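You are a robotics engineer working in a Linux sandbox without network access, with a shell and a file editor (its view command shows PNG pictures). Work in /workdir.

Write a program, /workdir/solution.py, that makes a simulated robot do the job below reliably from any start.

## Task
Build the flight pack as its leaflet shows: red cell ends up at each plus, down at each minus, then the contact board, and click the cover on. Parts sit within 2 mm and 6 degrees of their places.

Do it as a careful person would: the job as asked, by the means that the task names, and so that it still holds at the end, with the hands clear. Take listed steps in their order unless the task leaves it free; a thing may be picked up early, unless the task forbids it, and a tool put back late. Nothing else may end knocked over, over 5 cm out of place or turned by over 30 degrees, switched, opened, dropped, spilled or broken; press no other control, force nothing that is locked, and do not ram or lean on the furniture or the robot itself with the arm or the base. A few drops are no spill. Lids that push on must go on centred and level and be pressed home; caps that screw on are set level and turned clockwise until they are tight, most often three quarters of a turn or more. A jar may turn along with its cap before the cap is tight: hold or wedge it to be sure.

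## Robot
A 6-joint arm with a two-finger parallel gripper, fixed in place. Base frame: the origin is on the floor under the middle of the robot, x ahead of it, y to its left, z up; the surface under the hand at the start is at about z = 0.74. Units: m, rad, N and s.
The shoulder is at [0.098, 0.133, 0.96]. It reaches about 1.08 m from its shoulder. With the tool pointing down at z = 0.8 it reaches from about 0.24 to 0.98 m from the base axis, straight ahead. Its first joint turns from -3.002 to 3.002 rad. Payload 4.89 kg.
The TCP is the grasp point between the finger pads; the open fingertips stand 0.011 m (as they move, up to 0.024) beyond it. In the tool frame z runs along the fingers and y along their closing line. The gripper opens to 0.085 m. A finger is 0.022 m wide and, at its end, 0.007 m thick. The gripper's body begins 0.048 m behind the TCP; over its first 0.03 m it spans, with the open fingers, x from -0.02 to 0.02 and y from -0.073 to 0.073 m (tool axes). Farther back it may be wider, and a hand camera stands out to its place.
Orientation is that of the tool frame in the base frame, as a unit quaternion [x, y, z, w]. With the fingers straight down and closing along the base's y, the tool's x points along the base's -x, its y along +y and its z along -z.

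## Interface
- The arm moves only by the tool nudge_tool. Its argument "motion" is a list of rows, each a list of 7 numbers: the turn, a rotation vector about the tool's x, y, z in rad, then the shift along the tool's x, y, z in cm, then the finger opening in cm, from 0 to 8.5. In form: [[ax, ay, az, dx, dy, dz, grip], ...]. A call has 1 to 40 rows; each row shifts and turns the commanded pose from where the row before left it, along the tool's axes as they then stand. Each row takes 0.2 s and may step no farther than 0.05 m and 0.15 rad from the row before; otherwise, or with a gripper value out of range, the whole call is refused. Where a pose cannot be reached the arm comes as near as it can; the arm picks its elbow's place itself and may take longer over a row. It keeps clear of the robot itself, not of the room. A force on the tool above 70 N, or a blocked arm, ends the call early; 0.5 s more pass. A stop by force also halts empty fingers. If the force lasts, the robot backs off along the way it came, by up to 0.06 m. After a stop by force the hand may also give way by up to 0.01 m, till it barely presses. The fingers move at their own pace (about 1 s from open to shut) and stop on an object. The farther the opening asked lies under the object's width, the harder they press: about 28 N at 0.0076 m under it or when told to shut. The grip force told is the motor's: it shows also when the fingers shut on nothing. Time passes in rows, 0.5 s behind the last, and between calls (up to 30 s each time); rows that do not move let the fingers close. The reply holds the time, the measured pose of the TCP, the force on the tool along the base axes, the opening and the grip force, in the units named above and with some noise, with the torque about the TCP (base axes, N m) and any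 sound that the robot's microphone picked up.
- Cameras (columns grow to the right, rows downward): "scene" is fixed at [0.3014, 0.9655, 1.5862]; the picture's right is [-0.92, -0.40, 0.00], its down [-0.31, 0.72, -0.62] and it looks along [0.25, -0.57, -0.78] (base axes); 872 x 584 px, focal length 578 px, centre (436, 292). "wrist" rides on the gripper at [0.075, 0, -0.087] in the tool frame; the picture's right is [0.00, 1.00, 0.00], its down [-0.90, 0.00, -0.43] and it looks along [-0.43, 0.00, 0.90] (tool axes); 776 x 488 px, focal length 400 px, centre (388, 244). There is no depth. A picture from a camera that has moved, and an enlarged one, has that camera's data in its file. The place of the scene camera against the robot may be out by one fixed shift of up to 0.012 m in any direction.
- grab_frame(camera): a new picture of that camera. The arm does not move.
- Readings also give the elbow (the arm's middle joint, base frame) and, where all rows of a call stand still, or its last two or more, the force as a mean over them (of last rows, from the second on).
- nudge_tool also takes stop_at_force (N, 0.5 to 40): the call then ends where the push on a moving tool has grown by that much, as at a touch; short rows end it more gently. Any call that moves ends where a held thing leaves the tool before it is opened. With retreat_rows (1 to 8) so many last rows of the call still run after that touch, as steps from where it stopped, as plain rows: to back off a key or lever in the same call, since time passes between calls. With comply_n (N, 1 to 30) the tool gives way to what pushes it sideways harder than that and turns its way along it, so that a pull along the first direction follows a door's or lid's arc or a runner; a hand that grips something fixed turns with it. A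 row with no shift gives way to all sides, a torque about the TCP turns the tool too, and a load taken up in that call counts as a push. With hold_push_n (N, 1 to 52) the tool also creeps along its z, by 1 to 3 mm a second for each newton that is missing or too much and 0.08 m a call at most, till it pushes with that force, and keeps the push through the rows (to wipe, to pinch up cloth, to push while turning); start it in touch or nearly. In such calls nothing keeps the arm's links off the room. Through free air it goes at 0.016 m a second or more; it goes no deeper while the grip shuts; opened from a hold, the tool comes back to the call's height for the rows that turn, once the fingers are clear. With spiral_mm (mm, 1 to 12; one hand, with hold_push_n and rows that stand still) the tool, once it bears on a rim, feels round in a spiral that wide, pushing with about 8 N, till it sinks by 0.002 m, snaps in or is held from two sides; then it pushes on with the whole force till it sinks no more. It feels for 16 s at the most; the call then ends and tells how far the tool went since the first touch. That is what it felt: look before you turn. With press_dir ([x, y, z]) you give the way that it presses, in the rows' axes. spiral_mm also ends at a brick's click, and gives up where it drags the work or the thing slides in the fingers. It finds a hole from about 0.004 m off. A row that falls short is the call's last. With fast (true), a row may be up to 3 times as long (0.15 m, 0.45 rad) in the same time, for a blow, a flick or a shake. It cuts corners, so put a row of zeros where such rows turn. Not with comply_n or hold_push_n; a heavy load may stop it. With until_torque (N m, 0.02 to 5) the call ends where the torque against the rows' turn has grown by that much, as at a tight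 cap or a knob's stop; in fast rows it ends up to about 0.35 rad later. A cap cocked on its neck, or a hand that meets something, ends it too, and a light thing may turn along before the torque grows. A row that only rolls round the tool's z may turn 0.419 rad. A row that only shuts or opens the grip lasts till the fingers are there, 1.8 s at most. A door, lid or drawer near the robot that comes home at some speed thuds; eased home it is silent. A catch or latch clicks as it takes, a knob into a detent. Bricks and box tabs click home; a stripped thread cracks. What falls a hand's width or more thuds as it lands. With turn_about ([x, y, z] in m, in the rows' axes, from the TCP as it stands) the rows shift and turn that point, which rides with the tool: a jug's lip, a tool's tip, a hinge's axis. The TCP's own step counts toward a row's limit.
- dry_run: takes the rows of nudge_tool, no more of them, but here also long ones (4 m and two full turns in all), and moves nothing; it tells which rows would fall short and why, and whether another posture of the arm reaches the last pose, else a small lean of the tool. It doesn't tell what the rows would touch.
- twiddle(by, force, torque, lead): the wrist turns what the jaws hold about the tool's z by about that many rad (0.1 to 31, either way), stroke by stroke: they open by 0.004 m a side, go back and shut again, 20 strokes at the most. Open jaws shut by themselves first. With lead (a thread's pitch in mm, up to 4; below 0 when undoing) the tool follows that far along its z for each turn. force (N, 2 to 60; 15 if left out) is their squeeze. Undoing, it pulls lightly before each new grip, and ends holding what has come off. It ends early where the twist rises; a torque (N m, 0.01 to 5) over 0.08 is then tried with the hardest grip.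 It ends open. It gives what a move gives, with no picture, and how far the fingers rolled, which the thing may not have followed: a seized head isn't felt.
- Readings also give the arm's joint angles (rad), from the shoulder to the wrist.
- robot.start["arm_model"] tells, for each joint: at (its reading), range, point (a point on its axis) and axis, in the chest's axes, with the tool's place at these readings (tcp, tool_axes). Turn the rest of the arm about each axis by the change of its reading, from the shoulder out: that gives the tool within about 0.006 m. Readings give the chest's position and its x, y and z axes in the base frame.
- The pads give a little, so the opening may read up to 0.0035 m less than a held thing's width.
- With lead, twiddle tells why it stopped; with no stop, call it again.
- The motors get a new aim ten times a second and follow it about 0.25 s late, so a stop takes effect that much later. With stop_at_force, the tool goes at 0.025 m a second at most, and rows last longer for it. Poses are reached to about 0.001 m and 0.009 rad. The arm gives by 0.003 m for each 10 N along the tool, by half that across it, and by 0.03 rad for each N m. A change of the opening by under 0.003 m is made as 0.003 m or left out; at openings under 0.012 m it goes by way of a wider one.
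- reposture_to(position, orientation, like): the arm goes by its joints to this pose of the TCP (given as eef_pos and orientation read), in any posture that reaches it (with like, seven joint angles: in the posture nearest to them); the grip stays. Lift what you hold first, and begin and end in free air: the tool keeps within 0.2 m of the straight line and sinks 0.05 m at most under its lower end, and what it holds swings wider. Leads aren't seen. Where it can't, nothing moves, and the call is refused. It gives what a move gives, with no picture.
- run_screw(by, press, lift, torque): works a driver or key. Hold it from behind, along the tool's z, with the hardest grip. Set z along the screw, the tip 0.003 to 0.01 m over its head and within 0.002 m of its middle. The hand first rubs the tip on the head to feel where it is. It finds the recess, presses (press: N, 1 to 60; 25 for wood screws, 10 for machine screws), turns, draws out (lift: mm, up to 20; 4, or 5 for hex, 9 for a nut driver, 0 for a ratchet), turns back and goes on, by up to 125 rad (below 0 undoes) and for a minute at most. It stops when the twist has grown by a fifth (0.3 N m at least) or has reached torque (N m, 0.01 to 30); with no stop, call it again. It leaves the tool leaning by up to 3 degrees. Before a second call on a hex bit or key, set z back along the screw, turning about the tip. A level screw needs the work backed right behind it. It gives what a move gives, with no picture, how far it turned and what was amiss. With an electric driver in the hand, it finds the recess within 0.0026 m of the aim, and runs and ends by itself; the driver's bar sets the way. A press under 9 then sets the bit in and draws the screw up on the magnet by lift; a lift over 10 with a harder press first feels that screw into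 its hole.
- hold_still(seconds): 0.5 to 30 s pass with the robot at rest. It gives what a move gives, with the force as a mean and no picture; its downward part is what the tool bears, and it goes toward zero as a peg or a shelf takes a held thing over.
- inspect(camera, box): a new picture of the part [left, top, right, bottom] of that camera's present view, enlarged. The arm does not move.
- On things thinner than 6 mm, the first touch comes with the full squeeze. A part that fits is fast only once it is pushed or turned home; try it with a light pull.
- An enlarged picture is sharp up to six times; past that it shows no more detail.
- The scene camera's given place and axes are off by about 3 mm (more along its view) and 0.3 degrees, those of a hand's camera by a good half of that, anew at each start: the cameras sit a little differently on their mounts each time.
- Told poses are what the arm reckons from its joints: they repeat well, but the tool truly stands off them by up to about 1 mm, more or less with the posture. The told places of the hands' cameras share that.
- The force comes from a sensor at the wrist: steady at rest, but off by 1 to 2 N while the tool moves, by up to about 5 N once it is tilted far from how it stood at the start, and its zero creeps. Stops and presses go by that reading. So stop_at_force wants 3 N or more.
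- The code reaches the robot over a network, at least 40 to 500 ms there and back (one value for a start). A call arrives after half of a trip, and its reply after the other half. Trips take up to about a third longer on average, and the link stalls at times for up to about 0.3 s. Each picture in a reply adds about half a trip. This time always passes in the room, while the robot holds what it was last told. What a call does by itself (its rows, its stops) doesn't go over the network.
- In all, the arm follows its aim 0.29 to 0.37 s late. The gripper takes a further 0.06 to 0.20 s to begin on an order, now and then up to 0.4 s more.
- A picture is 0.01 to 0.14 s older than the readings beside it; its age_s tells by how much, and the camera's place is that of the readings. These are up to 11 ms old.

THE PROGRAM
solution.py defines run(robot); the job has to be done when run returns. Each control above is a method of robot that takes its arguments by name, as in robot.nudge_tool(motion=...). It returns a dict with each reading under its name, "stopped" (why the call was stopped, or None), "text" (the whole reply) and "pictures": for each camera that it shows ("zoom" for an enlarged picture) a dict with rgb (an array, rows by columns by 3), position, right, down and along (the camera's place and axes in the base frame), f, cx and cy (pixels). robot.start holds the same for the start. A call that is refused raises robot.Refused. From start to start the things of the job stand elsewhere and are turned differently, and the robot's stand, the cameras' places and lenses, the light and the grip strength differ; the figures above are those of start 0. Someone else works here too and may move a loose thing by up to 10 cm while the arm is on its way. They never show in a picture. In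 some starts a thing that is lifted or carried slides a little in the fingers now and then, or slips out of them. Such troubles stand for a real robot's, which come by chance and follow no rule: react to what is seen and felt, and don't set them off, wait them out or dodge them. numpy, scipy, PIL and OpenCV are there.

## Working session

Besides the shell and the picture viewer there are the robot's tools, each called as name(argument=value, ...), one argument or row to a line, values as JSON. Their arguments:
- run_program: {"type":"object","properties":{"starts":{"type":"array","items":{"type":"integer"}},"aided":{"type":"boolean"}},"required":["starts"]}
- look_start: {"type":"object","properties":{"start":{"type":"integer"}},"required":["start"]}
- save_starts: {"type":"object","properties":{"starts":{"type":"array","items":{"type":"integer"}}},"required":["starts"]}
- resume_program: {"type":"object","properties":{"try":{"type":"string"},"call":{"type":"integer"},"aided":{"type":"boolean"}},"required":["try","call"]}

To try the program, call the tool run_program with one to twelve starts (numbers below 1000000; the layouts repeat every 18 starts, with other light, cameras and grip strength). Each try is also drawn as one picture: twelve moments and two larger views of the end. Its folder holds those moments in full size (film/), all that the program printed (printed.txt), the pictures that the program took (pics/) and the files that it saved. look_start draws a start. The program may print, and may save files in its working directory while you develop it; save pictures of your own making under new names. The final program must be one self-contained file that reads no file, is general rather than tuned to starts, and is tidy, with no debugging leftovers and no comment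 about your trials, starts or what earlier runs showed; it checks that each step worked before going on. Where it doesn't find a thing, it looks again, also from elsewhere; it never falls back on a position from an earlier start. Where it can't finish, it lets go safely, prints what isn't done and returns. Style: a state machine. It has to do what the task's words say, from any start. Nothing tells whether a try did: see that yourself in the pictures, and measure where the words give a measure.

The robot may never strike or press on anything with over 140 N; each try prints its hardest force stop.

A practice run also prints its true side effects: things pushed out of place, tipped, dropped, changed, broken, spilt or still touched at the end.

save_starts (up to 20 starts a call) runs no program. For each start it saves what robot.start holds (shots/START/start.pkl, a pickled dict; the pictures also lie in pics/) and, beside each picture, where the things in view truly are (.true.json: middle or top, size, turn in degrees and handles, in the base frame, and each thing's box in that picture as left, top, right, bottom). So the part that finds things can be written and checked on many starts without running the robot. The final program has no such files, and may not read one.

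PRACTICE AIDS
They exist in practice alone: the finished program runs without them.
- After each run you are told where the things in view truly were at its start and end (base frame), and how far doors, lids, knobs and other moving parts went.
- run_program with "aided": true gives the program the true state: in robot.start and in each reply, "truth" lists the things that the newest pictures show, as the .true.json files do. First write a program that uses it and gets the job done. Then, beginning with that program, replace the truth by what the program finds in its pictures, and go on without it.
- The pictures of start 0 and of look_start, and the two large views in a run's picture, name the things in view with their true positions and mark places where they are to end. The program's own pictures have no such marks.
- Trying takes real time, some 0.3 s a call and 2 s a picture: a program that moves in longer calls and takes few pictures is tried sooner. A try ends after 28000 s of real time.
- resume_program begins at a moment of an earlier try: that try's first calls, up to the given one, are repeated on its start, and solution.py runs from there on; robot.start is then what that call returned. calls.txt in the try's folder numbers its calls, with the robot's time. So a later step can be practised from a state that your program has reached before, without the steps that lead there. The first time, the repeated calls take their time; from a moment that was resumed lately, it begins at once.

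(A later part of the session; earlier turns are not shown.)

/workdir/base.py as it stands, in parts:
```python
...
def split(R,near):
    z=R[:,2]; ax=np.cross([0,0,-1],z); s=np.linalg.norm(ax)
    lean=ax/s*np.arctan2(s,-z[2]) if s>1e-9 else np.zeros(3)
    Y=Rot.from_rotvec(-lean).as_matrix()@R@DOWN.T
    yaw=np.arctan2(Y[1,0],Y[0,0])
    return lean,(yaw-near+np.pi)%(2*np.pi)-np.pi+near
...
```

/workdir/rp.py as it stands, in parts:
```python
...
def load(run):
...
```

View /workdir/tmp/a.png

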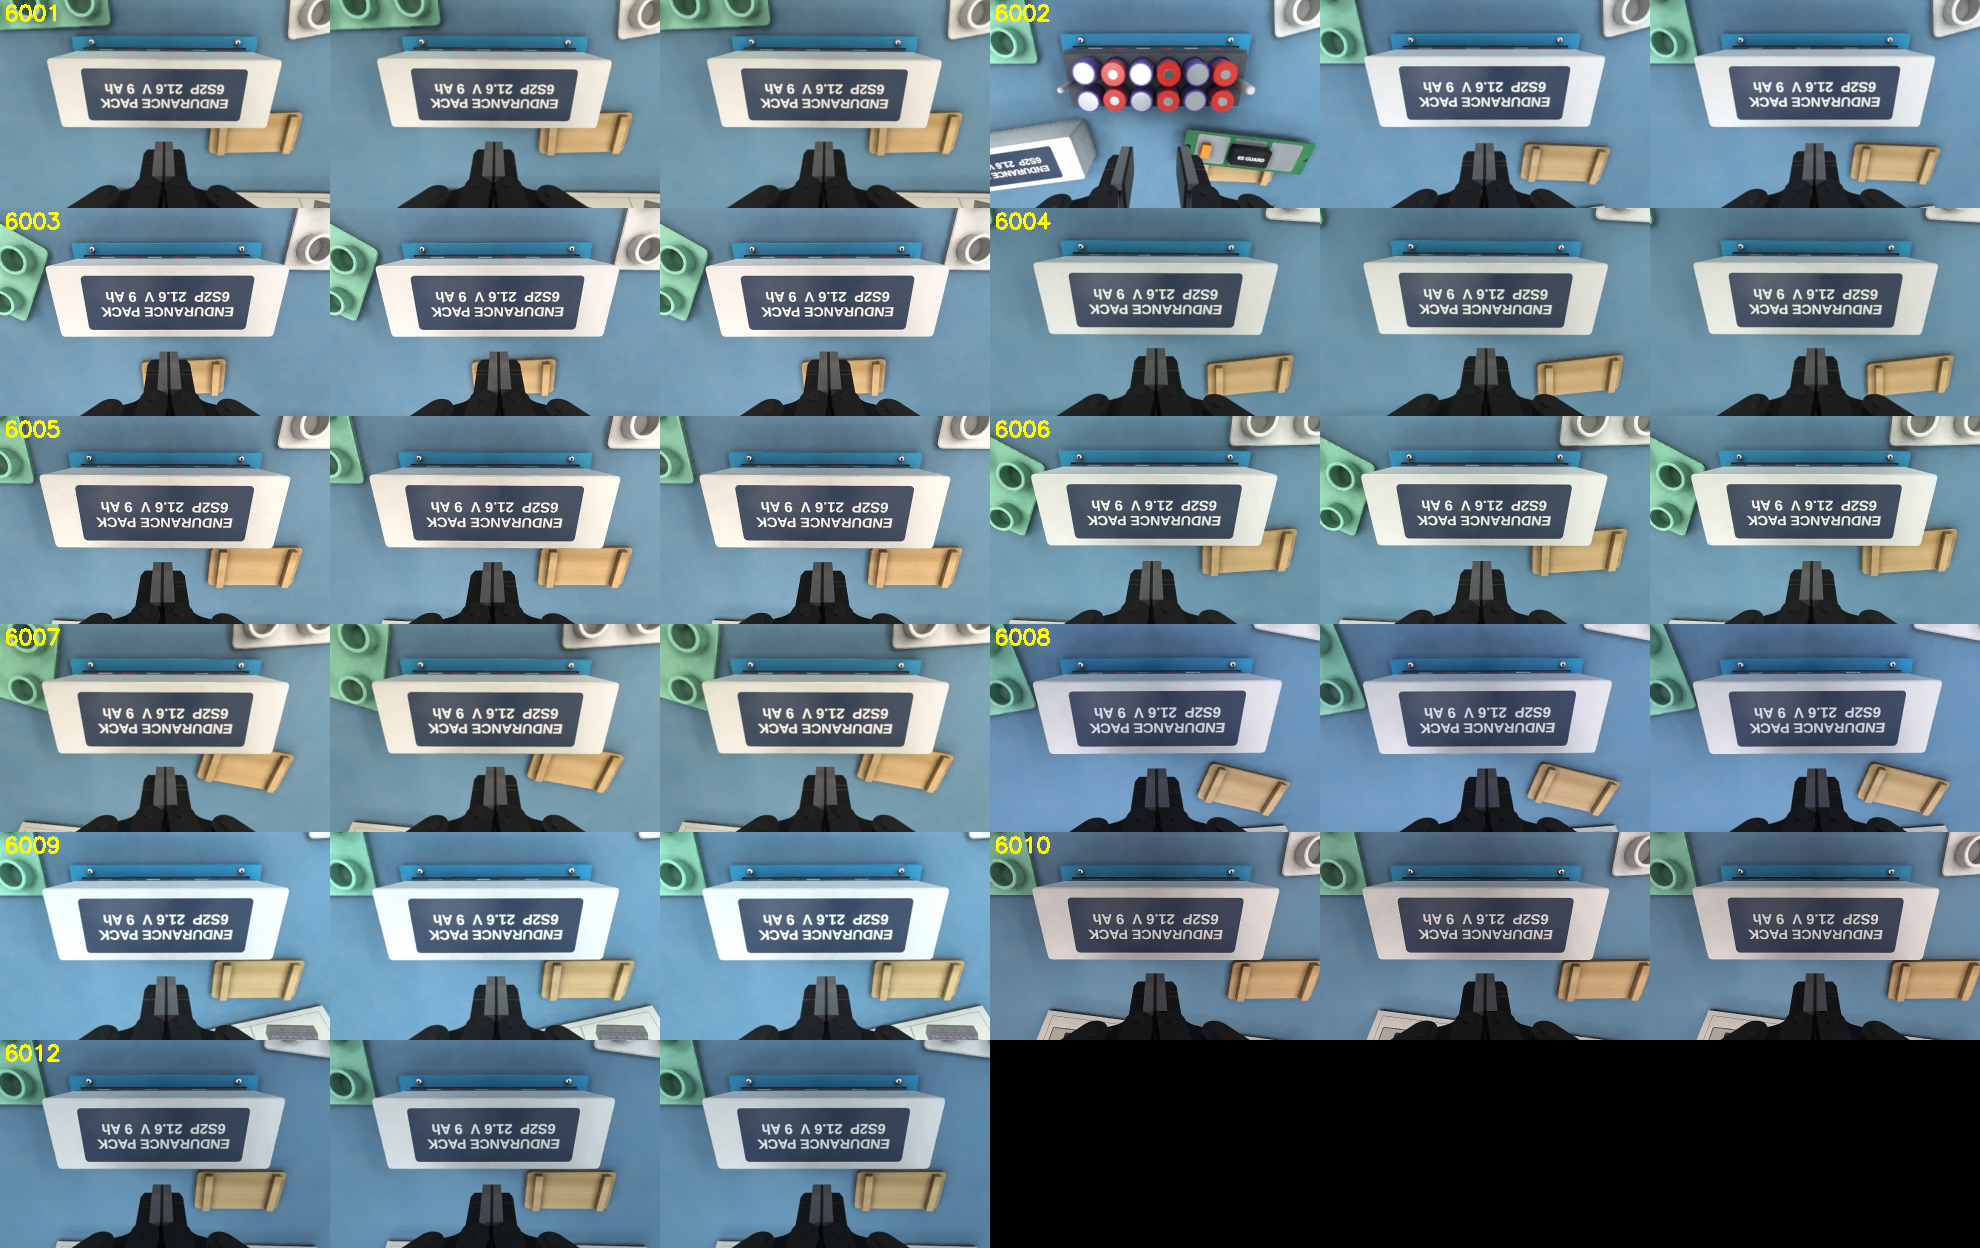

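View /workdir/runs/035_start6011/film.png

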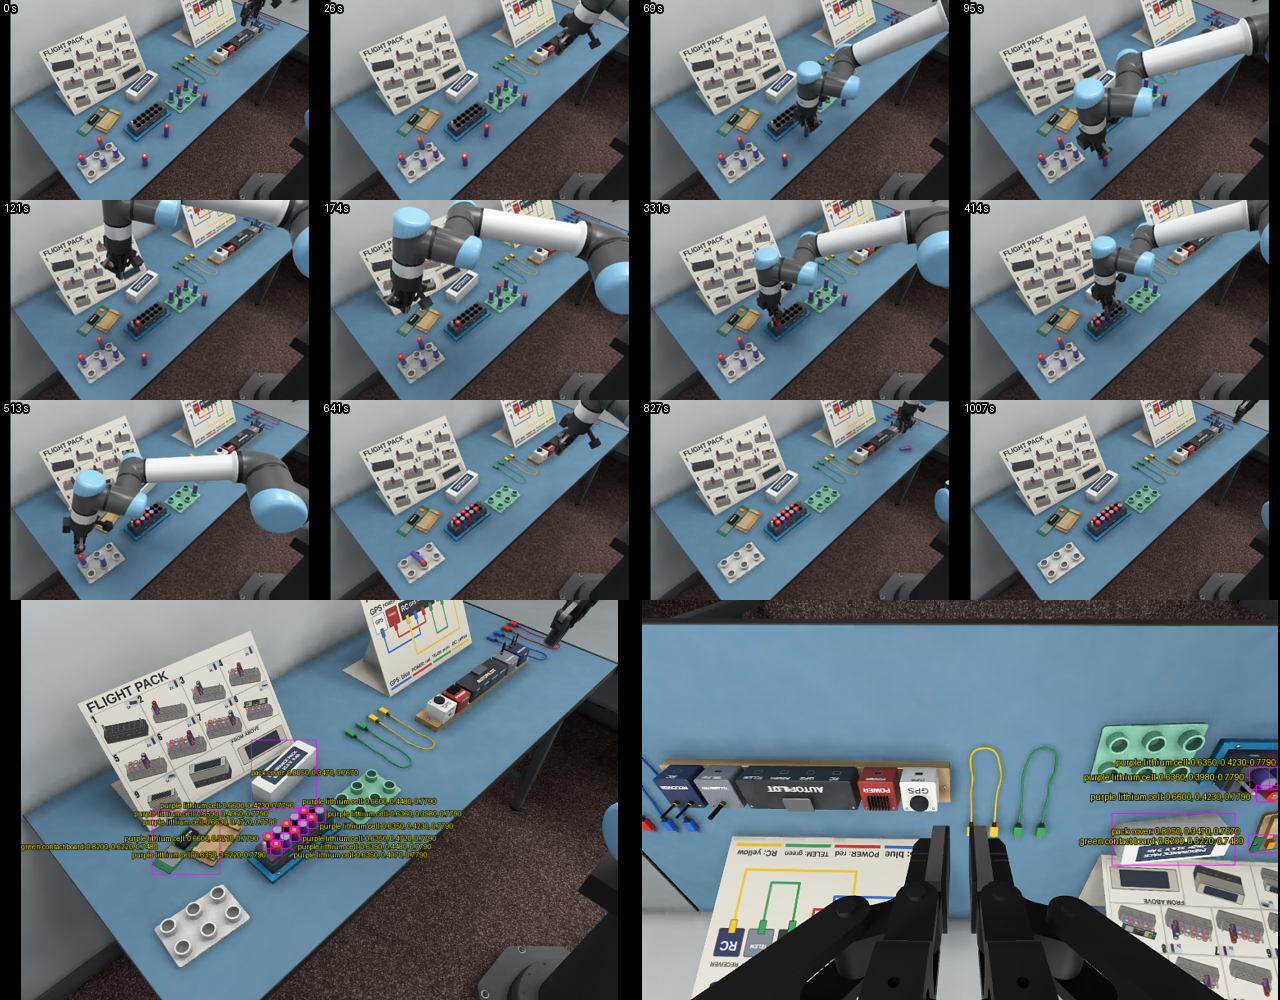

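```bash
cd /workdir && python3 - <<'E'
import glob,json,numpy as np
d='runs/035_start6011'
for f in sorted(glob.glob(d+'/pics/*.json')):
    n=int(f.split('/')[-1][:3])
    if n>=225:
        j=json.load(open(f)); print(f.split('/')[-1][:-5],np.round(j['position'],3),np.round(j['along'],2),j.get('time_s',''),end=' | ')
E
echo; sed -n '205,402p' runs/035_start6011/calls.txt | awk '{printf "%s:%s:%s ",$1,$2,substr($4,1,1)}'
```

```text
229_zoom [0.635 0.374 1.002] [ 0.    0.43 -0.9 ]  | 238_zoom [0.6   0.461 0.995] [ 0.43  0.   -0.9 ]  | 241_wrist [0.66  0.153 0.976] [ 0.    0.43 -0.9 ]  | 246_zoom [0.66  0.374 1.001] [ 0.    0.43 -0.9 ]  | 253_zoom [0.599 0.461 0.994] [ 0.43 -0.   -0.9 ]  | 255_wrist [0.601 0.678 0.949] [ 0.39  0.59 -0.7 ]  | 261_zoom [0.634 0.317 0.968] [ 0.01  0.71 -0.7 ]  | 267_zoom [0.599 0.461 0.994] [ 0.43  0.   -0.9 ]  | 270_wrist [0.605 0.152 0.977] [-0.    0.43 -0.9 ]  | 275_zoom [ 0.543 -0.249  0.983] [ 0.08  0.14 -0.99]  | 281_zoom [0.6   0.462 0.994] [ 0.43 -0.   -0.9 ]  | 283_wrist [ 0.572 -0.297  0.945] [ 0.22  0.37 -0.9 ]  | 285_wrist [ 0.486 -0.247  0.944] [ 0.22  0.37 -0.9 ]  | 290_zoom [0.752 0.331 0.917] [-0.66  0.67 -0.34]  | 300_zoom [0.599 0.462 0.994] [ 0.43 -0.   -0.9 ]  | 302_wrist [0.584 0.648 0.968] [ 0.09  0.55 -0.83]  | 309_zoom [0.599 0.461 0.995] [ 0.43 -0.   -0.9 ]  | 312_wrist [0.383 0.132 1.112] [ 0.64  0.06 -0.76]  | 314_wrist [0.396 0.303 1.116] [ 0.61  0.12 -0.78]  | 316_wrist [0.412 0.486 1.118] [ 0.58  0.16 -0.8 ]  | 318_wrist [0.424 0.675 1.121] [ 0.56  0.19 -0.81]  | 320_wrist [0.555 0.683 1.12 ] [ 0.57  0.17 -0.8 ]  | 322_wrist [0.595 0.538 1.142] [ 0.49  0.05 -0.87]  | 324_wrist [0.622 0.362 1.15 ] [ 0.43 -0.   -0.9 ]  | 326_wrist [0.622 0.162 1.15 ] [ 0.43 -0.   -0.9 ]  | 328_wrist [0.547 0.017 1.15 ] [ 0.    0.43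 -0.9 ]  | 330_wrist [0.767 0.166 1.149] [-0.    0.43 -0.9 ]  | 332_wrist [0.547 0.317 1.15 ] [ 0.    0.43 -0.9 ]  | 335_wrist [0.712 0.422 1.132] [ 0.12  0.52 -0.84]  | 337_wrist [0.526 0.587 1.141] [ 0.04  0.49 -0.87]  | 339_wrist [0.604 0.738 1.134] [ 0.43 -0.14 -0.89]  | 341_wrist [0.479 0.744 1.149] [ 0.22 -0.37 -0.9 ]  | 343_wrist [0.7   0.543 1.149] [ 0.22 -0.37 -0.9 ]  | 345_wrist [0.479 0.344 1.149] [ 0.21 -0.38 -0.9 ]  | 347_wrist [0.7   0.193 1.15 ] [ 0.21 -0.38 -0.9 ]  | 350_wrist [ 0.622 -0.039  1.15 ] [ 0.43  0.   -0.9 ]  | 352_wrist [ 0.622 -0.239  1.15 ] [ 0.43  0.   -0.9 ]  | 354_wrist [ 0.622 -0.439  1.151] [ 0.43  0.   -0.9 ]  | 356_wrist [ 0.375 -0.37   1.117] [ 0.6  -0.15 -0.79]  | 358_wrist [ 0.36  -0.193  1.113] [ 0.63 -0.1  -0.77]  | 360_wrist [ 0.349 -0.029  1.111] [ 0.65 -0.02 -0.76]  | 363_wrist [0.587 0.655 0.965] [ 0.48  0.1  -0.87]  | 365_wrist [0.558 0.728 0.956] [ 0.56  0.21 -0.8 ]  | 371_zoom [ 0.501 -0.46   0.939] [ 0.33  0.56 -0.76]  | 376_zoom [0.6   0.462 0.993] [ 0.43 -0.   -0.9 ]  | 379_wrist [ 0.572 -0.437  0.946] [ 0.22  0.37 -0.9 ]  | 381_wrist [ 0.486 -0.386  0.947] [ 0.22  0.37 -0.9 ]  | 386_zoom [0.669 0.271 0.917] [-0.24  0.91 -0.34]  | 393_zoom [0.6   0.462 0.994] [ 0.43  0.   -0.9 ]  | 395_wrist [0.383 0.13  1.11 ] [ 0.64  0.07 -0.76]  | 397_wrist [0.397 0.303 1.115] [ 0.61  0.13 -0.78]  | 399_wrist [0.412 0.486 1.117] [ 0.58  0.16 -0.8 ]  | 402_wrist [0.423 0.675 1.12 ] [ 0.56  0.19 -0.81]  | 404_wrist [0.554 0.683 1.119] [ 0.58  0.17 -0.8 ]  | 406_wrist [0.594 0.539 1.14 ] [ 0.49  0.05 -0.87]  | 408_wrist [0.621 0.361 1.149] [ 0.43  0.   -0.9 ]  | 410_wrist [0.621 0.161 1.149] [ 0.43  0.   -0.9 ]  | 412_wrist [0.546 0.016 1.149] [ 0.    0.43 -0.9 ]  | 414_wrist [0.768 0.166 1.149] [-0.    0.43 -0.9 ]  | 416_wrist [0.547 0.316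 1.15 ] [-0.    0.43 -0.9 ]  | 418_wrist [0.712 0.422 1.133] [ 0.11  0.52 -0.84]  | 420_wrist [0.526 0.587 1.14 ] [ 0.05  0.49 -0.87]  | 423_wrist [0.605 0.738 1.135] [ 0.42 -0.14 -0.9 ]  | 425_wrist [0.478 0.743 1.149] [ 0.22 -0.37 -0.9 ]  | 427_wrist [0.698 0.544 1.149] [ 0.22 -0.37 -0.9 ]  | 429_wrist [0.48  0.343 1.149] [ 0.22 -0.37 -0.9 ]  | 431_wrist [0.7   0.194 1.15 ] [ 0.22 -0.37 -0.9 ]  | 433_wrist [ 0.622 -0.038  1.149] [ 0.43  0.   -0.9 ]  | 435_wrist [ 0.622 -0.238  1.149] [ 0.43 -0.   -0.9 ]  | 437_wrist [ 0.622 -0.438  1.149] [ 0.43 -0.   -0.9 ]  | 439_wrist [ 0.375 -0.369  1.116] [ 0.6  -0.15 -0.79]  | 441_wrist [ 0.36  -0.192  1.113] [ 0.63 -0.1  -0.77]  | 444_wrist [ 0.35  -0.031  1.11 ] [ 0.65 -0.02 -0.76]  | 
205:475.9:n 206:479.8:n 207:480.0:i 208:486.0:n 209:486.1:g 210:487.2:n 211:490.8:n 212:492.1:n 213:495.3:n 214:495.4:i 215:496.6:n 216:499.4:n 217:500.4:n 218:502.3:n 219:503.7:n 220:507.4:n 221:507.6:i 222:511.4:n 223:511.5:g 224:512.6:n 225:516.3:n 226:517.7:n 227:522.2:n 228:522.3:i 229:523.6:n 230:526.4:n 231:529.1:n 232:530.3:n 233:535.2:n 234:535.4:i 235:543.5:n 236:543.6:g 237:547.9:n 238:552.4:n 239:554.0:n 240:561.8:n 241:561.9:i 242:563.1:n 243:568.1:n 244:569.4:n 245:575.8:n 246:575.9:i 247:582.5:n 248:582.6:g 249:585.2:n 250:585.4:g 251:589.5:n 252:595.3:n 253:596.6:n 254:603.2:n 255:603.3:i 256:604.5:n 257:607.3:n 258:608.3:n 259:609.2:n 260:610.2:n 261:612.3:n 262:613.5:n 263:621.1:n 264:621.3:i 265:625.3:n 266:625.5:g 267:627.0:n 268:630.5:n 269:631.9:n 270:633.3:n 271:634.5:n 272:638.0:n 273:638.1:i 274:641.3:n 275:641.4:g 276:643.5:n 277:643.6:g 278:645.6:n 279:645.7:g 280:647.7:n 281:647.8:g 282:649.4:n 283:649.5:g 284:651.2:n 285:651.3:g 286:653.1:n 287:653.2:g 288:655.3:n 289:655.4:g 290:668.1:n 291:668.2:g 292:670.4:n 293:670.5:g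 294:672.8:n 295:672.9:g 296:675.1:n 297:675.2:g 298:677.5:n 299:677.6:g 300:699.1:n 301:699.2:g 302:701.0:n 303:701.1:g 304:703.6:n 305:703.7:g 306:706.3:n 307:706.5:g 308:708.7:n 309:708.8:g 310:736.1:n 311:736.3:g 312:738.3:n 313:738.4:g 314:740.5:n 315:740.6:g 316:743.5:n 317:743.6:g 318:745.5:n 319:745.6:g 320:747.5:n 321:747.6:g 322:782.6:n 323:782.8:g 324:785.9:n 325:786.0:g 326:788.0:n 327:792.5:n 328:794.1:n 329:802.9:n 330:804.2:n 331:804.3:i 332:805.7:n 333:810.6:n 334:811.8:n 335:820.0:n 336:820.1:i 337:827.0:n 338:827.1:g 339:829.8:n 340:829.9:g 341:833.6:n 342:839.4:n 343:841.0:n 344:846.7:n 345:846.9:i 346:848.1:n 347:850.9:n 348:851.8:n 349:854.5:n 350:855.7:n 351:862.1:n 352:862.3:i 353:865.5:n 354:865.6:g 355:867.6:n 356:867.7:g 357:869.7:n 358:869.8:g 359:871.8:n 360:872.0:g 361:873.6:n 362:873.7:g 363:876.2:n 364:876.4:g 365:878.2:n 366:878.3:g 367:880.2:n 368:880.3:g 369:894.2:n 370:894.4:g 371:896.6:n 372:896.7:g 373:899.1:n 374:899.2:g 375:901.2:n 376:901.4:g 377:903.6:n 378:903.7:g 379:925.4:n 380:925.5:g 381:927.4:n 382:927.5:g 383:930.8:n 384:930.9:g 385:934.2:n 386:934.4:g 387:936.7:n 388:936.9:g 389:963.9:n 390:964.0:g 391:966.0:n 392:966.2:g 393:968.2:n 394:968.3:g 395:970.5:n 396:970.6:g 397:972.4:n 398:972.5:g 399:974.4:n 400:974.5:g 401:1005.9:n 402:1007.3:n 
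```

```bash
cd /workdir && cmp solution.py tmp/final_v2.py && echo same && cat verify.py && ls runs | tail -20 && ls runs/035_start6001 && ls runs/035_start6001/pics | wc -l
```

```text
same
"""montage of the pack with twelve cells, with the board, and with the cover, for each try"""
import sys,glob,json,cv2,numpy as np,os
rows=[]
for d in sys.argv[1:]:
    zs=sorted(glob.glob(d+'/pics/*_zoom.png'))
    def red(f):
        im=cv2.imread(f).astype(int); return ((im[...,2]-im[...,1]>70)&(im[...,2]-im[...,0]>60)).mean()
    def pack_view(f):
        j=json.load(open(f[:-3]+'json')); return j
    # the pack checks are the zooms taken from one and the same place
    js=[pack_view(f) for f in zs]; last=np.array(js[-1]['position'])
    same=[f for f,j in zip(zs,js) if np.linalg.norm(np.array(j['position'])-last)<0.004]
    k=max(range(len(same)),key=lambda i:(red(same[i])>0.85*max(map(red,same)),i))
    ims=[cv2.resize(cv2.imread(f),(330,208),interpolation=cv2.INTER_AREA) for f in (same[k],same[min(k+1,len(same)-1)],same[-1])]
    row=np.hstack(ims); cv2.putText(row,os.path.basename(d)[9:],(4,20),0,0.7,(0,255,255),2); rows.append(row)
if len(rows)%2: rows.append(0*rows[0])
cv2.imwrite('tmp/a.png',np.vstack([np.hstack(rows[i:i+2]) for i in range(0,len(rows),2)]))
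027_start116
028_start116
029_start101
030_start101
031_start101
032_start101
033_start101
034_start101
035_start6001
035_start6002
035_start6003
035_start6004
035_start6005
035_start6006
035_start6007
035_start6008
035_start6009
035_start6010
035_start6011
035_start6012
calls.txt
film
film.png
pics
printed.txt
solution.py
138
```

```bash
cd /workdir && wc -l src/*.py && cat src/p6_job.py
```

```text
   68 src/dev.py
  122 src/p1_geometry.py
  320 src/p2_vision.py
  228 src/p3_find.py
  220 src/p4_arm.py
  324 src/p5_world.py
  488 src/p6_job.py
   26 src/rs.py
   19 src/sv.py
 1815 total
# ---------------------------------------------------------------------------- the job

State = Enum("State", "FIND_CASE CALIBRATE CHECK_PACK SURVEY CHOOSE LOOK_CLOSELY ROLL_CELL GRASP CARRY MEASURE "
                      "INSERT_CELL LAY_BOARD FIT_COVER PRESS_COVER SET_DOWN RECOVER FINISH DONE")

MOST_SETBACKS, MOST_PLANS, MOST_PRESSES, MOST_ROLLS = 25, 90, 3, 4
TOUCH, FEEL, CLICK_PUSH = 6.0, 8.0, 40.0
SQUEEZE = 11 * MM
MOST_CELL_DROP = SOCKET_DEPTH - 11 * MM
SURVEY_DISTANCE = 0.42

# Spots to look at, from the middle of the case, with the tool's yaw and lean in degrees.
FIRST_LOOKS = [(-0.07, y, 0, 15) for y in (-0.3, -0.1, 0.1, 0.3)] + [(0.07, y, 0, 0) for y in (0.3, 0.1, -0.1, -0.3)]
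CROSS_LOOKS = [(x, y, 90, 0) for x, y in ((-0.1, -0.35), (0.12, -0.2), (-0.1, -0.05), (0.12, 0.1), (-0.1, 0.25))]
BACK_LOOKS = [(x, y, -60, 0) for x, y in ((0.1, 0.3), (-0.12, 0.2), (0.1, 0), (-0.12, -0.2), (0.1, -0.35))]
FAR_LOOKS = [(0.07, y, 0, 0) for y in (-0.5, -0.7, -0.9)] + [(-0.1, y, 0, 15) for y in (-0.9, -0.7, -0.5)]
SURVEY_ROUNDS = ((FIRST_LOOKS, NEAR_PATCH), (CROSS_LOOKS, NEAR_PATCH), (BACK_LOOKS, NEAR_PATCH),
                 (FAR_LOOKS, WIDE_PATCH))


class Setback(Exception):
    """A step did not work; the job looks round again and goes on from what it finds."""


def red_up_in(socket):
    """The leaflet's order: pairs of plus and minus in turn, from the thick pin on."""
    return socket // 2 % 2 == 0


def yaw_of(tool):
    return np.arctan2(-tool.R[0, 1], tool.R[1, 1])


class Job:
    """Each state is a method of the same name that returns the next state."""

    def __init__(self, robot):
        self.robot = robot
        self.arm = Arm(robot)
        self.search = self.search_views()
        self.bench = None
        self.plan = None
        self.purpose = None
        self.holding = False
        self.retried = False
        self.surveyed = False
        self.doubted = False
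        self.failed_picks = []
        self.setbacks = self.plans = self.presses = self.rolls = 0
        self.complete = False

    def run(self):
        state = State.FIND_CASE
        while state is not State.DONE:
            try:
                state = getattr(self, state.name.lower())()
            except (Setback, self.robot.Refused, ValueError, cv2.error) as trouble:
                print(f"{state.name}: {trouble}")
                self.setbacks += 1
                state = State.RECOVER

    # ------------------------------------------------------------------------ helpers

    def travel(self, target):
        if target is None or not self.arm.travel(target):
            raise Setback(f"the hand did not get there ({self.arm.stopped or 'out of reach'})")

    def look_at(self, target, distance, yaw=0.0, lean=0.0, around=None):
        self.travel(viewpoint(target, distance, yaw, lean) or viewpoint(target, distance, 0.0, lean))
        return self.arm.look(around)

    def look_at_pack(self, distance, yaw=0.0, lean=0.0):
        case = self.bench.case
        return self.look_at(case.p, distance, yaw, lean, box_corners(case, 0, np.array([108, 45, 45]) * MM))

    def gap_fits(self):
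        return abs(self.arm.gap - self.plan.width) < 5 * MM

    def still_held(self):
        if not self.gap_fits():
            raise Setback(f"the {self.plan.part.name} is not in the fingers")

    def let_go(self, play=RELEASE_PLAY):
        self.arm.grip(min(FULL_OPENING, self.arm.gap + play))
        self.holding = False
        self.arm.load = np.zeros((0, 3))

    def usual_tool(self):
        """The tool over the case, closing across it, with the camera towards the last sockets."""
        return self.bench.case @ Pose(R=tool_axes(-Y, -Z))

    def wanted(self):
        """The kind of part that goes in next, and for a cell its socket."""
        empty = self.bench.empty_sockets()
        return (Cell, empty[0]) if empty else (Cover if self.bench.in_pack else Board, None)

    def height_over_goal(self):
        return (self.arm.pose @ self.plan.grip.inverse()).p[2] - self.plan.goal.p[2]

    def hover(self, height, point):
        """Brings a point of the held part exactly over its goal, at a height above it."""
        arm, plan = self.arm, self.plan
        tool = plan.goal @ plan.grip
        arrived = arm.travel(arm.raised(tool)) and arm.align(tool.shifted(height * Z), plan.grip.local(point), FEEL)
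        self.still_held()
        if not arrived:
            raise Setback(f"the {plan.part.name} did not get over its place")
        note("hover", ((self.arm.pose @ plan.grip.inverse()).world(point) - plan.goal.world(point)) / MM, end=" ")

    def bring_down(self, height, entry):
        """Lowers the held part to a height over its goal. If it catches above entry, it feels for the way in."""
        self.arm.lower(self.height_over_goal() - height, TOUCH)
        self.still_held()
        note("lowered", self.height_over_goal() / MM, height / MM, self.arm.force)
        if self.height_over_goal() > entry:
            self.arm.press(FEEL, spiral_mm=4)
            self.still_held()
            note("SPIRAL", self.height_over_goal() / MM, self.arm.stopped)
            if self.height_over_goal() > entry:
                raise Setback(f"the {self.plan.part.name} did not go into its place")
            self.arm.move(self.arm.pose.shifted(MM * Z))

    # ------------------------------------------------------------------------ finding the pack

    def search_views(self):
        yield View(self.robot.start["pictures"]["scene"], Camera())
        for x, y in ((0.6, 0.35), (0.55, 0.0), (0.5, 0.6), (0.55, -0.35), (0.75, 0.3), (0.4, 0.25)):
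            pose = viewpoint(np.array([x, y, BENCH_Z]), 0.45, 0.0)
            if pose and self.arm.travel(pose):
                yield View(self.robot.grab_frame(camera="wrist")["pictures"]["wrist"], Camera())
                yield View(self.robot.grab_frame(camera="scene")["pictures"]["scene"], Camera())

    def find_case(self):
        self.arm.opening = 0.0
        self.bench = None
        for view in self.search:
            case = match_case(view)
            if case:
                self.bench = Bench(case)
                return State.CALIBRATE
        print("The case was not found.")
        return State.FINISH

    def calibrate(self):
        """Measures the case and the wrist camera's mount together, and reads the marks."""
        bench, outline = self.bench, case_outline(range(len(SOCKETS)))
        views = [self.look_at_pack(0.24)]
        bench.case = match_case(views[0])
        if bench.case is None:
            return State.FIND_CASE
        views += [self.look_at_pack(0.17, yaw * DEG) for yaw in (90, -90)]
        bench.case, support = fit_outline(views, outline, bench.case, [5, 5, 0, 0, 0, 3, 1.5, 1.5, 2.5, .3, .3, .3],
                                          [6, 4, 2, 1, 1], self.arm.camera)
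        for yaw, lean in ((0, 30), (-40, 35), (40, 35)):
            case = by_marks(self.look_at_pack(0.22, yaw * DEG, lean * DEG), bench.case)
            if case and support > 0.5:
                bench.case, bench.measured = case, True
                note("case", case.p / MM, support)
                return State.SURVEY
        return State.FIND_CASE

    def check_pack(self):
        """Looks at what sits in the pack, and at where the case now stands in its nest."""
        bench = self.bench
        view = self.look_at_pack(0.21)
        if not bench.empty_sockets():
            offset = self.offset_in_pack(Cover, view)
            if offset is not None and np.linalg.norm(offset[:2]) < 2 * MM and offset[2] < 5 * MM:
                clicked = "snap" in self.arm.sounds
                if not clicked and self.presses < MOST_PRESSES:
                    return State.PRESS_COVER
                self.complete = offset[2] < (2 if clicked else 0.6) * MM
                if self.complete:
                    return State.FINISH
            offset = self.offset_in_pack(Board, view)
            if offset is not None and np.linalg.norm(offset[:2]) < 2 * MM and offset[2] < 2 * MM:
                bench.in_pack = [Board(bench.case @ Board.in_pack)]
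                return State.CHOOSE
        unclear = [socket for socket in range(len(SOCKETS)) if not self.read_socket(view, socket)]
        bench.case = self.refit_case(view)
        if unclear:
            view = self.look_at_pack(0.21, 60 * DEG)
            for socket in unclear:
                self.read_socket(view, socket)
        note("case", bench.case.p[:2] / MM, len(bench.seated))
        return State.CHOOSE

    def offset_in_pack(self, kind, view):
        """How far the board or the cover is seen from its place in the pack, or None."""
        place = self.bench.case @ kind.in_pack
        pose, support = kind(place).refit([view])
        if support > 0.3: note(kind.name, support, place.local(pose.p) / MM, turn_vector(place.R.T @ pose.R) / DEG)
        return place.local(pose.p) if support > 0.6 and pose.offset_from(place)[1] < 3.5 * DEG else None

    def read_socket(self, view, socket):
        """Notes whether a socket holds a cell, and which way up; tells whether the picture shows it."""
        bench = self.bench
        cell = red_end_forward([view], bench.seat(socket, True))
        top = standing_cell_outline(np.sign(cell.R[2, 2]) * (SOCKET_DEPTH + 8 * MM))
        filled = fit_outline([view], top, cell, [1, 1, 0.5, 0, 0, 0], [3.5, 2, 1.5]).support
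        empty = fit_outline([view], lambda eye: [socket_rim(socket)], bench.case, [1, 1, 0, 0, 0, 0], [3, 2, 1.5])
        if max(filled, empty.support) < 0.68: note("  socket", socket, filled, empty.support)
        if filled > 0.55:
            bench.seated[socket] = bool(cell.R[2, 2] > 0)
        elif empty.support > 0.55:
            bench.seated.pop(socket, None)
        return max(filled, empty.support) > 0.55

    def refit_case(self, view):
        bench = self.bench
        for solid in bench.pack_solids() + [solid for part in bench.loose for solid in part.solids()
                                            if solid[:, 2].max() > bench.case.p[2]]:
            view.hide(solid)
        case, support = fit_outline([view], case_outline(bench.empty_sockets()), bench.case,
                                    [0.5, 0.5, 0, 0, 0, 0.3], [2.5, 1.5, 1])
        return case if support > 0.5 else bench.case

    def survey(self):
        """Finds the loose parts, with more rounds of pictures while any of them is missing."""
        bench, views = self.bench, []
        self.arm.opening = 0.0
        middle = bench.case.p[:2, None]
        for spots, patch in SURVEY_ROUNDS:
            for x, y, yaw, lean in spots:
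                target = np.array([bench.case.p[0] + x, bench.case.p[1] + y, BENCH_Z])
                if viewpoint(target, SURVEY_DISTANCE, 0.0, lean * DEG):
                    views.append(self.look_at(target, SURVEY_DISTANCE, yaw * DEG, lean * DEG))
            board = None if bench.in_pack else find_board(views, middle + NEAR_PATCH)
            cover = find_cover(views, middle + NEAR_PATCH)
            cells = find_cells(views, middle + patch, bench.seated_cells()) if bench.empty_sockets() else []
            cells = [cell for cell in cells if is_borne(cell, [bench.case, cover]) and not bench.take_as_seated(cell)]
            bench.loose = [kind(pose) for kind, poses in ((Cell, cells), (Board, [board]), (Cover, [cover]))
                           for pose in poses if pose]
            note("survey", len(cells), sum(not stands(c) for c in cells), bool(board), bool(cover))
            if len(cells) >= len(bench.empty_sockets()) and (board or bench.in_pack) and cover:
                break
        bench.map_floor(views, middle + patch)
        self.surveyed = True
        return State.CHOOSE

    # ------------------------------------------------------------------------ taking a part

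    def plan_for(self, part, grips, goals, most_drop, low_things):
        def untried(grip):
            offsets = [(part.pose @ grip).offset_from(failed) for failed in self.failed_picks]
            return not any(distance < 6 * MM and angle < 20 * DEG for distance, angle in offsets)

        return plan_transfer(self.bench.terrain(part, low_things), part,
                             [(cost, grip) for cost, grip in grips if untried(grip)],
                             goals, most_drop, self.usual_tool())

    def plan_to_pack(self, part, low_things=True):
        kind, socket = self.wanted()
        if kind is not Cell:
            return self.plan_for(part, part.grips(), [self.bench.case @ kind.in_pack], 0, low_things)
        red_up = red_up_in(socket)
        return self.plan_for(part, part.grips(1 if red_up else -1), Cell.spins(self.bench.seat(socket, red_up)),
                             MOST_CELL_DROP, low_things)

    def plan_to_lay_down(self, cell, low_things=True, grips=None):
        """A way to lay a cell on a free spot, turned so that it can be taken to the pack from there."""
        if grips is None:
            grips = ([*cell.grips(1), *cell.grips(-1)] if stands(cell.pose)
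                     else [*cell.grips(), *cell.grips_by_ends(7.5 * MM)])
        slanted = [(cost + 12 * grip.R[2, 2] ** 2, grip) for cost, grip in grips if abs(grip.R[2, 2]) < 0.9]
        for spot in self.bench.free_spots():
            onward = [self.plan_to_pack(Cell(cell_at(spot + CELL_RADIUS * Z, heading(yaw * DEG))))
                      for yaw in range(0, 360, 30)]
            for then in sorted(filter(None, onward), key=lambda plan: plan.cost)[:4]:
                plan = self.plan_for(cell, slanted, Cell.spins(then.part.pose), 4 * MM, low_things)
                if plan:
                    return plan
        return None

    def plan_to_lift_out(self, cell):
        """Takes a cell that lies among low things by the tops of its ends, where the open fingers clear them."""
        return self.plan_to_lay_down(cell, False, cell.grips_by_ends(-3 * MM))

    def options(self):
        """The ways to go on, best first: each a purpose, a planner and the parts to try it on."""
        bench = self.bench
        kind, socket = self.wanted()
        parts = [part for part in bench.loose if isinstance(part, kind)]
        parts = list(filter(bench.on_pack, parts)) or parts
        if kind is Cell:
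            lying = [cell for cell in parts if not stands(cell.pose)]
            ready = [cell for cell in parts if stands(cell.pose) and (cell.pose.R[2, 2] > 0) == red_up_in(socket)]
            ways = [(State.INSERT_CELL, self.plan_to_pack, ready), (State.INSERT_CELL, self.plan_to_pack, lying),
                    (State.SET_DOWN, self.plan_to_lay_down, lying or ready or parts)]
        else:
            lying, ways = [], [(State.LAY_BOARD if kind is Board else State.FIT_COVER, self.plan_to_pack, parts)]
        yield from ways
        if self.surveyed:
            if self.rolls < MOST_ROLLS:
                yield State.ROLL_CELL, partial(plan_roll, bench, near=self.usual_tool()), lying
            yield State.SET_DOWN, self.plan_to_lift_out, lying
            for purpose, planner, parts in ways:
                yield purpose, partial(planner, low_things=False), parts

    def choose(self):
        """Picks the next part and a way to take it: straight to the pack if there is one."""
        bench = self.bench
        self.plans += 1
        if self.plans > MOST_PLANS:
            return State.FINISH
        for socket in [socket for socket, red_up in bench.seated.items() if red_up != red_up_in(socket)]:
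            bench.loose.append(Cell(bench.seat(socket, bench.seated.pop(socket))))
        for self.purpose, planner, parts in self.options():
            plans = list(filter(None, map(planner, parts)))
            if plans:
                self.plan = min(plans, key=lambda plan: plan.cost + np.linalg.norm(plan.part.pose.p - bench.case.p))
                note("PLAN", self.purpose.name, self.wanted()[1], getattr(planner, 'keywords', {}).get('low_things', ''), self.plan.part.pose.p, self.plan.part.pose.R[:, 2], self.plan.cost, self.plan.drop, (self.plan.part.pose @ self.plan.grip).R[:, 2])
                return State.LOOK_CLOSELY
        if not self.surveyed:
            return State.SURVEY
        if self.failed_picks:
            self.failed_picks = []
            return State.CHOOSE
        print(f"No {self.wanted()[0].name} was found that the hand can take.")
        return State.FINISH

    def look_closely(self):
        """Measures the part from nearby, and makes sure that nothing round it has been moved."""
        part, grip = self.plan.part, self.plan.grip
        self.arm.opening = self.plan.width and self.plan.width + GRASP_PLAY
        yaw = yaw_of(part.pose @ grip)
        steps = (0,) if isinstance(part, Cell) and stands(part.pose) else (-0.05, 0.05)
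        views = [self.look_at(part.pose.p + step * heading(yaw + np.pi / 2), 0.2, yaw) for step in steps]
        pose, support = part.refit(views)
        note("  close", support, (pose.p - part.pose.p) / MM, end=" ")
        if support < 0.5:
            raise Setback(f"the {part.name} is not where it was")
        if not self.doubted and any(self.bench.changed_near(view, part.pose.p) for view in views):
            self.doubted = True
            raise Setback(f"something has come to stand near the {part.name}")
        distance, angle = pose.offset_from(part.pose)
        part.pose = pose
        if distance > 4 * MM or angle > 6 * DEG:
            return State.CHOOSE
        return State.ROLL_CELL if self.purpose is State.ROLL_CELL else State.GRASP

    def roll_cell(self):
        """Rolls a hemmed-in cell a little way into the open; the fingertips go twice as far as it does."""
        arm, plan = self.arm, self.plan
        tool = plan.part.pose @ plan.grip
        self.rolls += 1
        self.travel(arm.raised(tool))
        arrived = arm.move(tool.shifted(-4 * MM * Z), 5 * MM, stop_at_force=TOUCH)
        note("roll", (arm.pose.p - tool.p) / MM, (plan.goal.p - plan.part.pose.p) / MM)
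        if arrived or arm.pose.p[2] > tool.p[2] + 6 * MM:
            raise Setback("the fingertips did not come down on the cell")
        arm.press(TOUCH, slide=2 * (plan.goal.p - plan.part.pose.p) * (1, 1, 0))
        return State.SURVEY

    def grasp(self):
        arm, part = self.arm, self.plan.part
        tool = part.pose @ self.plan.grip
        self.surveyed = self.doubted = self.retried = False
        self.travel(arm.raised(tool))
        self.failed_picks.append(tool)
        if not arm.move(tool, 5 * MM, stop_at_force=TOUCH) and arm.pose.offset_from(tool)[0] > 3 * MM:
            raise Setback(f"the fingers met something on the way to the {part.name}")
        arm.grip(self.plan.width - SQUEEZE)
        note("grip", arm.gap / MM, arm.force)
        self.still_held()
        self.failed_picks.pop()
        self.holding, self.rolls = True, 0
        self.bench.loose.remove(part)
        self.plan = self.plan._replace(grip=part.pose.inverse() @ arm.pose)
        arm.load = self.plan.grip.local(np.concatenate(part.shape))
        return State.CARRY

    def carry(self):
        """Takes the part over its place; at a second try beside it, to see it before another background."""
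        target = (self.plan.goal @ self.plan.grip).shifted(-70 * MM * self.retried * X)
        arrived = self.arm.travel(self.arm.raised(target))
        self.still_held()
        if not arrived:
            raise Setback(f"the {self.plan.part.name} did not get to its place")
        return State.MEASURE

    def measure(self):
        """Finds how the part sits in the fingers, and fits the rest of the plan to that."""
        arm, plan = self.arm, self.plan
        view = arm.look(arm.pose.world(np.concatenate([arm.load + 12 * MM * corner for corner in CORNERS])))
        pose, support = plan.part.fit_in_hand(view, plan.grip)
        grip = pose.inverse() @ view.tool
        note("  held", support, (plan.grip @ grip.inverse()).p / MM, turn_vector((plan.grip @ grip.inverse()).R) / DEG, end=" ")
        if support < 0.35:
            raise Setback(f"the {plan.part.name} can't be made out in the fingers")
        arm.load = grip.local(np.concatenate(plan.part.shape))
        self.plan = plan._replace(grip=grip)
        return self.purpose

    # ------------------------------------------------------------------------ putting parts in

    def insert_cell(self):
        arm, plan = self.arm, self.plan
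        option = best_goal(self.bench.terrain(), plan.part, plan.grip, Cell.spins(plan.goal), MOST_CELL_DROP, arm.pose)
        if option is None:
            raise Setback("the cell sits too askew in the fingers")
        self.plan = plan._replace(goal=option[1], drop=option[2] + MM)
        self.hover(SOCKET_DEPTH + 4 * MM, -np.sign(plan.goal.R[2, 2]) * CELL_HALF * Z)
        self.bring_down(self.plan.drop, max(self.plan.drop + 3 * MM, 28 * MM))
        self.let_go()
        return State.CHECK_PACK

    def lay_board(self):
        self.hover(PIN_TOP - SEATED_TOP + 6 * MM, np.zeros(3))
        self.bring_down(-3 * MM, 4 * MM)
        self.let_go()
        return State.CHECK_PACK

    def fit_cover(self):
        self.arm.sounds, self.presses = "", 0
        self.hover(PIN_TOP - LEDGE_Z + 4 * MM, -COVER_HEIGHT * Z)
        self.bring_down(-3 * MM, 5 * MM)
        self.let_go(12 * MM)
        return State.CHECK_PACK

    def press_cover(self):
        """Presses with shut fingertips: first on the cover's middle, later on one end or the other."""
        arm = self.arm
        along = (0, 45, -45)[self.presses] * MM
        self.presses += 1
        tips = self.bench.case.world(Cover.in_pack.p + along * X)
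        arm.opening = 0.0
        self.travel(Pose(tips + (tip_depth(0.0) + 12 * MM) * Z, self.usual_tool().R))
        if arm.lower(18 * MM, TOUCH):
            raise Setback("the fingertips did not meet the cover")
        arm.press(CLICK_PUSH)
        note("pressed", (arm.pose.p[2] - tips[2] - tip_depth(0.0)) / MM, arm.force, arm.sounds)
        return State.CHECK_PACK

    def set_down(self):
        """Lowers the held part on to the bench till it touches, and lets go."""
        arm, plan = self.arm, self.plan
        arm.travel(arm.raised(plan.goal @ plan.grip))
        arm.lower(self.height_over_goal() + MM, TOUCH)
        note("set down", self.height_over_goal() / MM, arm.force)
        self.still_held()
        self.let_go(12 * MM)
        plan.part.pose = at_rest(plan.goal) if isinstance(plan.part, Cell) else plan.goal
        self.bench.loose.append(plan.part)
        return State.CHECK_PACK

    # ------------------------------------------------------------------------ troubles and the end

    def recover(self):
        """A part that is still held gets one more try, then it is put aside. Else all is looked at anew."""
        bench, plan = self.bench, self.plan
        if self.holding and self.gap_fits() and self.setbacks < 2 * MOST_SETBACKS:
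            if not self.retried and self.setbacks < MOST_SETBACKS:
                self.retried = True
                return State.CARRY
            option = best_goal(bench.terrain(), plan.part, plan.grip, plan.part.rests(next(bench.free_spots())),
                               4 * MM, self.arm.pose)
            self.plan = plan._replace(goal=option[1] if option else plan.part.pose)
            return State.SET_DOWN
        if self.setbacks >= MOST_SETBACKS:
            return State.FINISH
        if self.arm.opening < self.arm.gap - 2 * MM or self.holding:
            self.let_go()
        if bench is None or not bench.measured:
            return State.FIND_CASE
        bench.loose, self.surveyed = [], False
        return State.CHECK_PACK

    def finish(self):
        """Takes the hand clear and tells what is done."""
        try:
            self.let_go()
            self.arm.travel(self.arm.raised(self.arm.aim).shifted(0.08 * Z))
        except self.robot.Refused as refusal:
            print(f"The hand could not be taken clear: {refusal}")
        seated = self.bench.seated if self.bench else {}
        wrong = sum(seated.get(socket) != red_up_in(socket) for socket in range(len(SOCKETS)))
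        left = [f"{wrong} of the cells"] * bool(wrong) + ["the contact board"] * (not (seated and self.bench.in_pack))
        print("The pack is built." if self.complete else f"Not done: {', '.join([*left, 'the cover'])}.")
        return State.DONE


def note(*values, end="\n"):
    print(*[np.round(v, 3 if np.abs(v).max() < 1 else 1) if isinstance(v, (float, np.ndarray)) else v for v in values], end=end)


def run(robot):
    Job(robot).run()
```

```bash
cd /workdir && cat > verify.py <<'EOF'
"""montage of the pack with twelve cells, with the board, and with the cover, for each try"""
import sys,glob,json,cv2,numpy as np,os
rows=[]
for d in sys.argv[1:]:
    zs=sorted(glob.glob(d+'/pics/*_zoom.png'))
    js=[json.load(open(f[:-3]+'json')) for f in zs]; last=np.array(js[-1]['position'])
    same=[f for f,j in zip(zs,js) if np.linalg.norm(np.array(j['position'])-last)<0.004]
    print(d,len(same),[os.path.basename(f)[:3] for f in same[-6:]])
    ims=[cv2.resize(cv2.imread(f),(440,277),interpolation=cv2.INTER_AREA) for f in same[-4:]]
    row=np.hstack(ims); cv2.putText(row,os.path.basename(d)[9:],(4,20),0,0.7,(0,255,255),2); rows.append(row)
cv2.imwrite('tmp/a.png',np.vstack(rows))
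EOF
python3 verify.py runs/035_start600{1,2,3,4}
```

```text
runs/035_start6001 1 ['305']
runs/035_start6002 4 ['115', '130', '226', '264']
runs/035_start6003 1 ['278']
runs/035_start6004 1 ['321']Traceback (most recent call last):
  File "/workdir/verify.py", line 11, in <module>
    cv2.imwrite('tmp/a.png',np.vstack(rows))
                            ~~~~~~~~~^^^^^^
    return _nx.concatenate(arrs, 0, dtype=dtype, casting=casting)
           ~~~~~~~~~~~~~~~^^^^^^^^^^^^^^^^^^^^^^^^^^^^^^^^^^^^^^^
ValueError: all the input array dimensions except for the concatenation axis must match exactly, but along dimension 1, the array at index 0 has size 440 and the array at index 1 has size 1760
```

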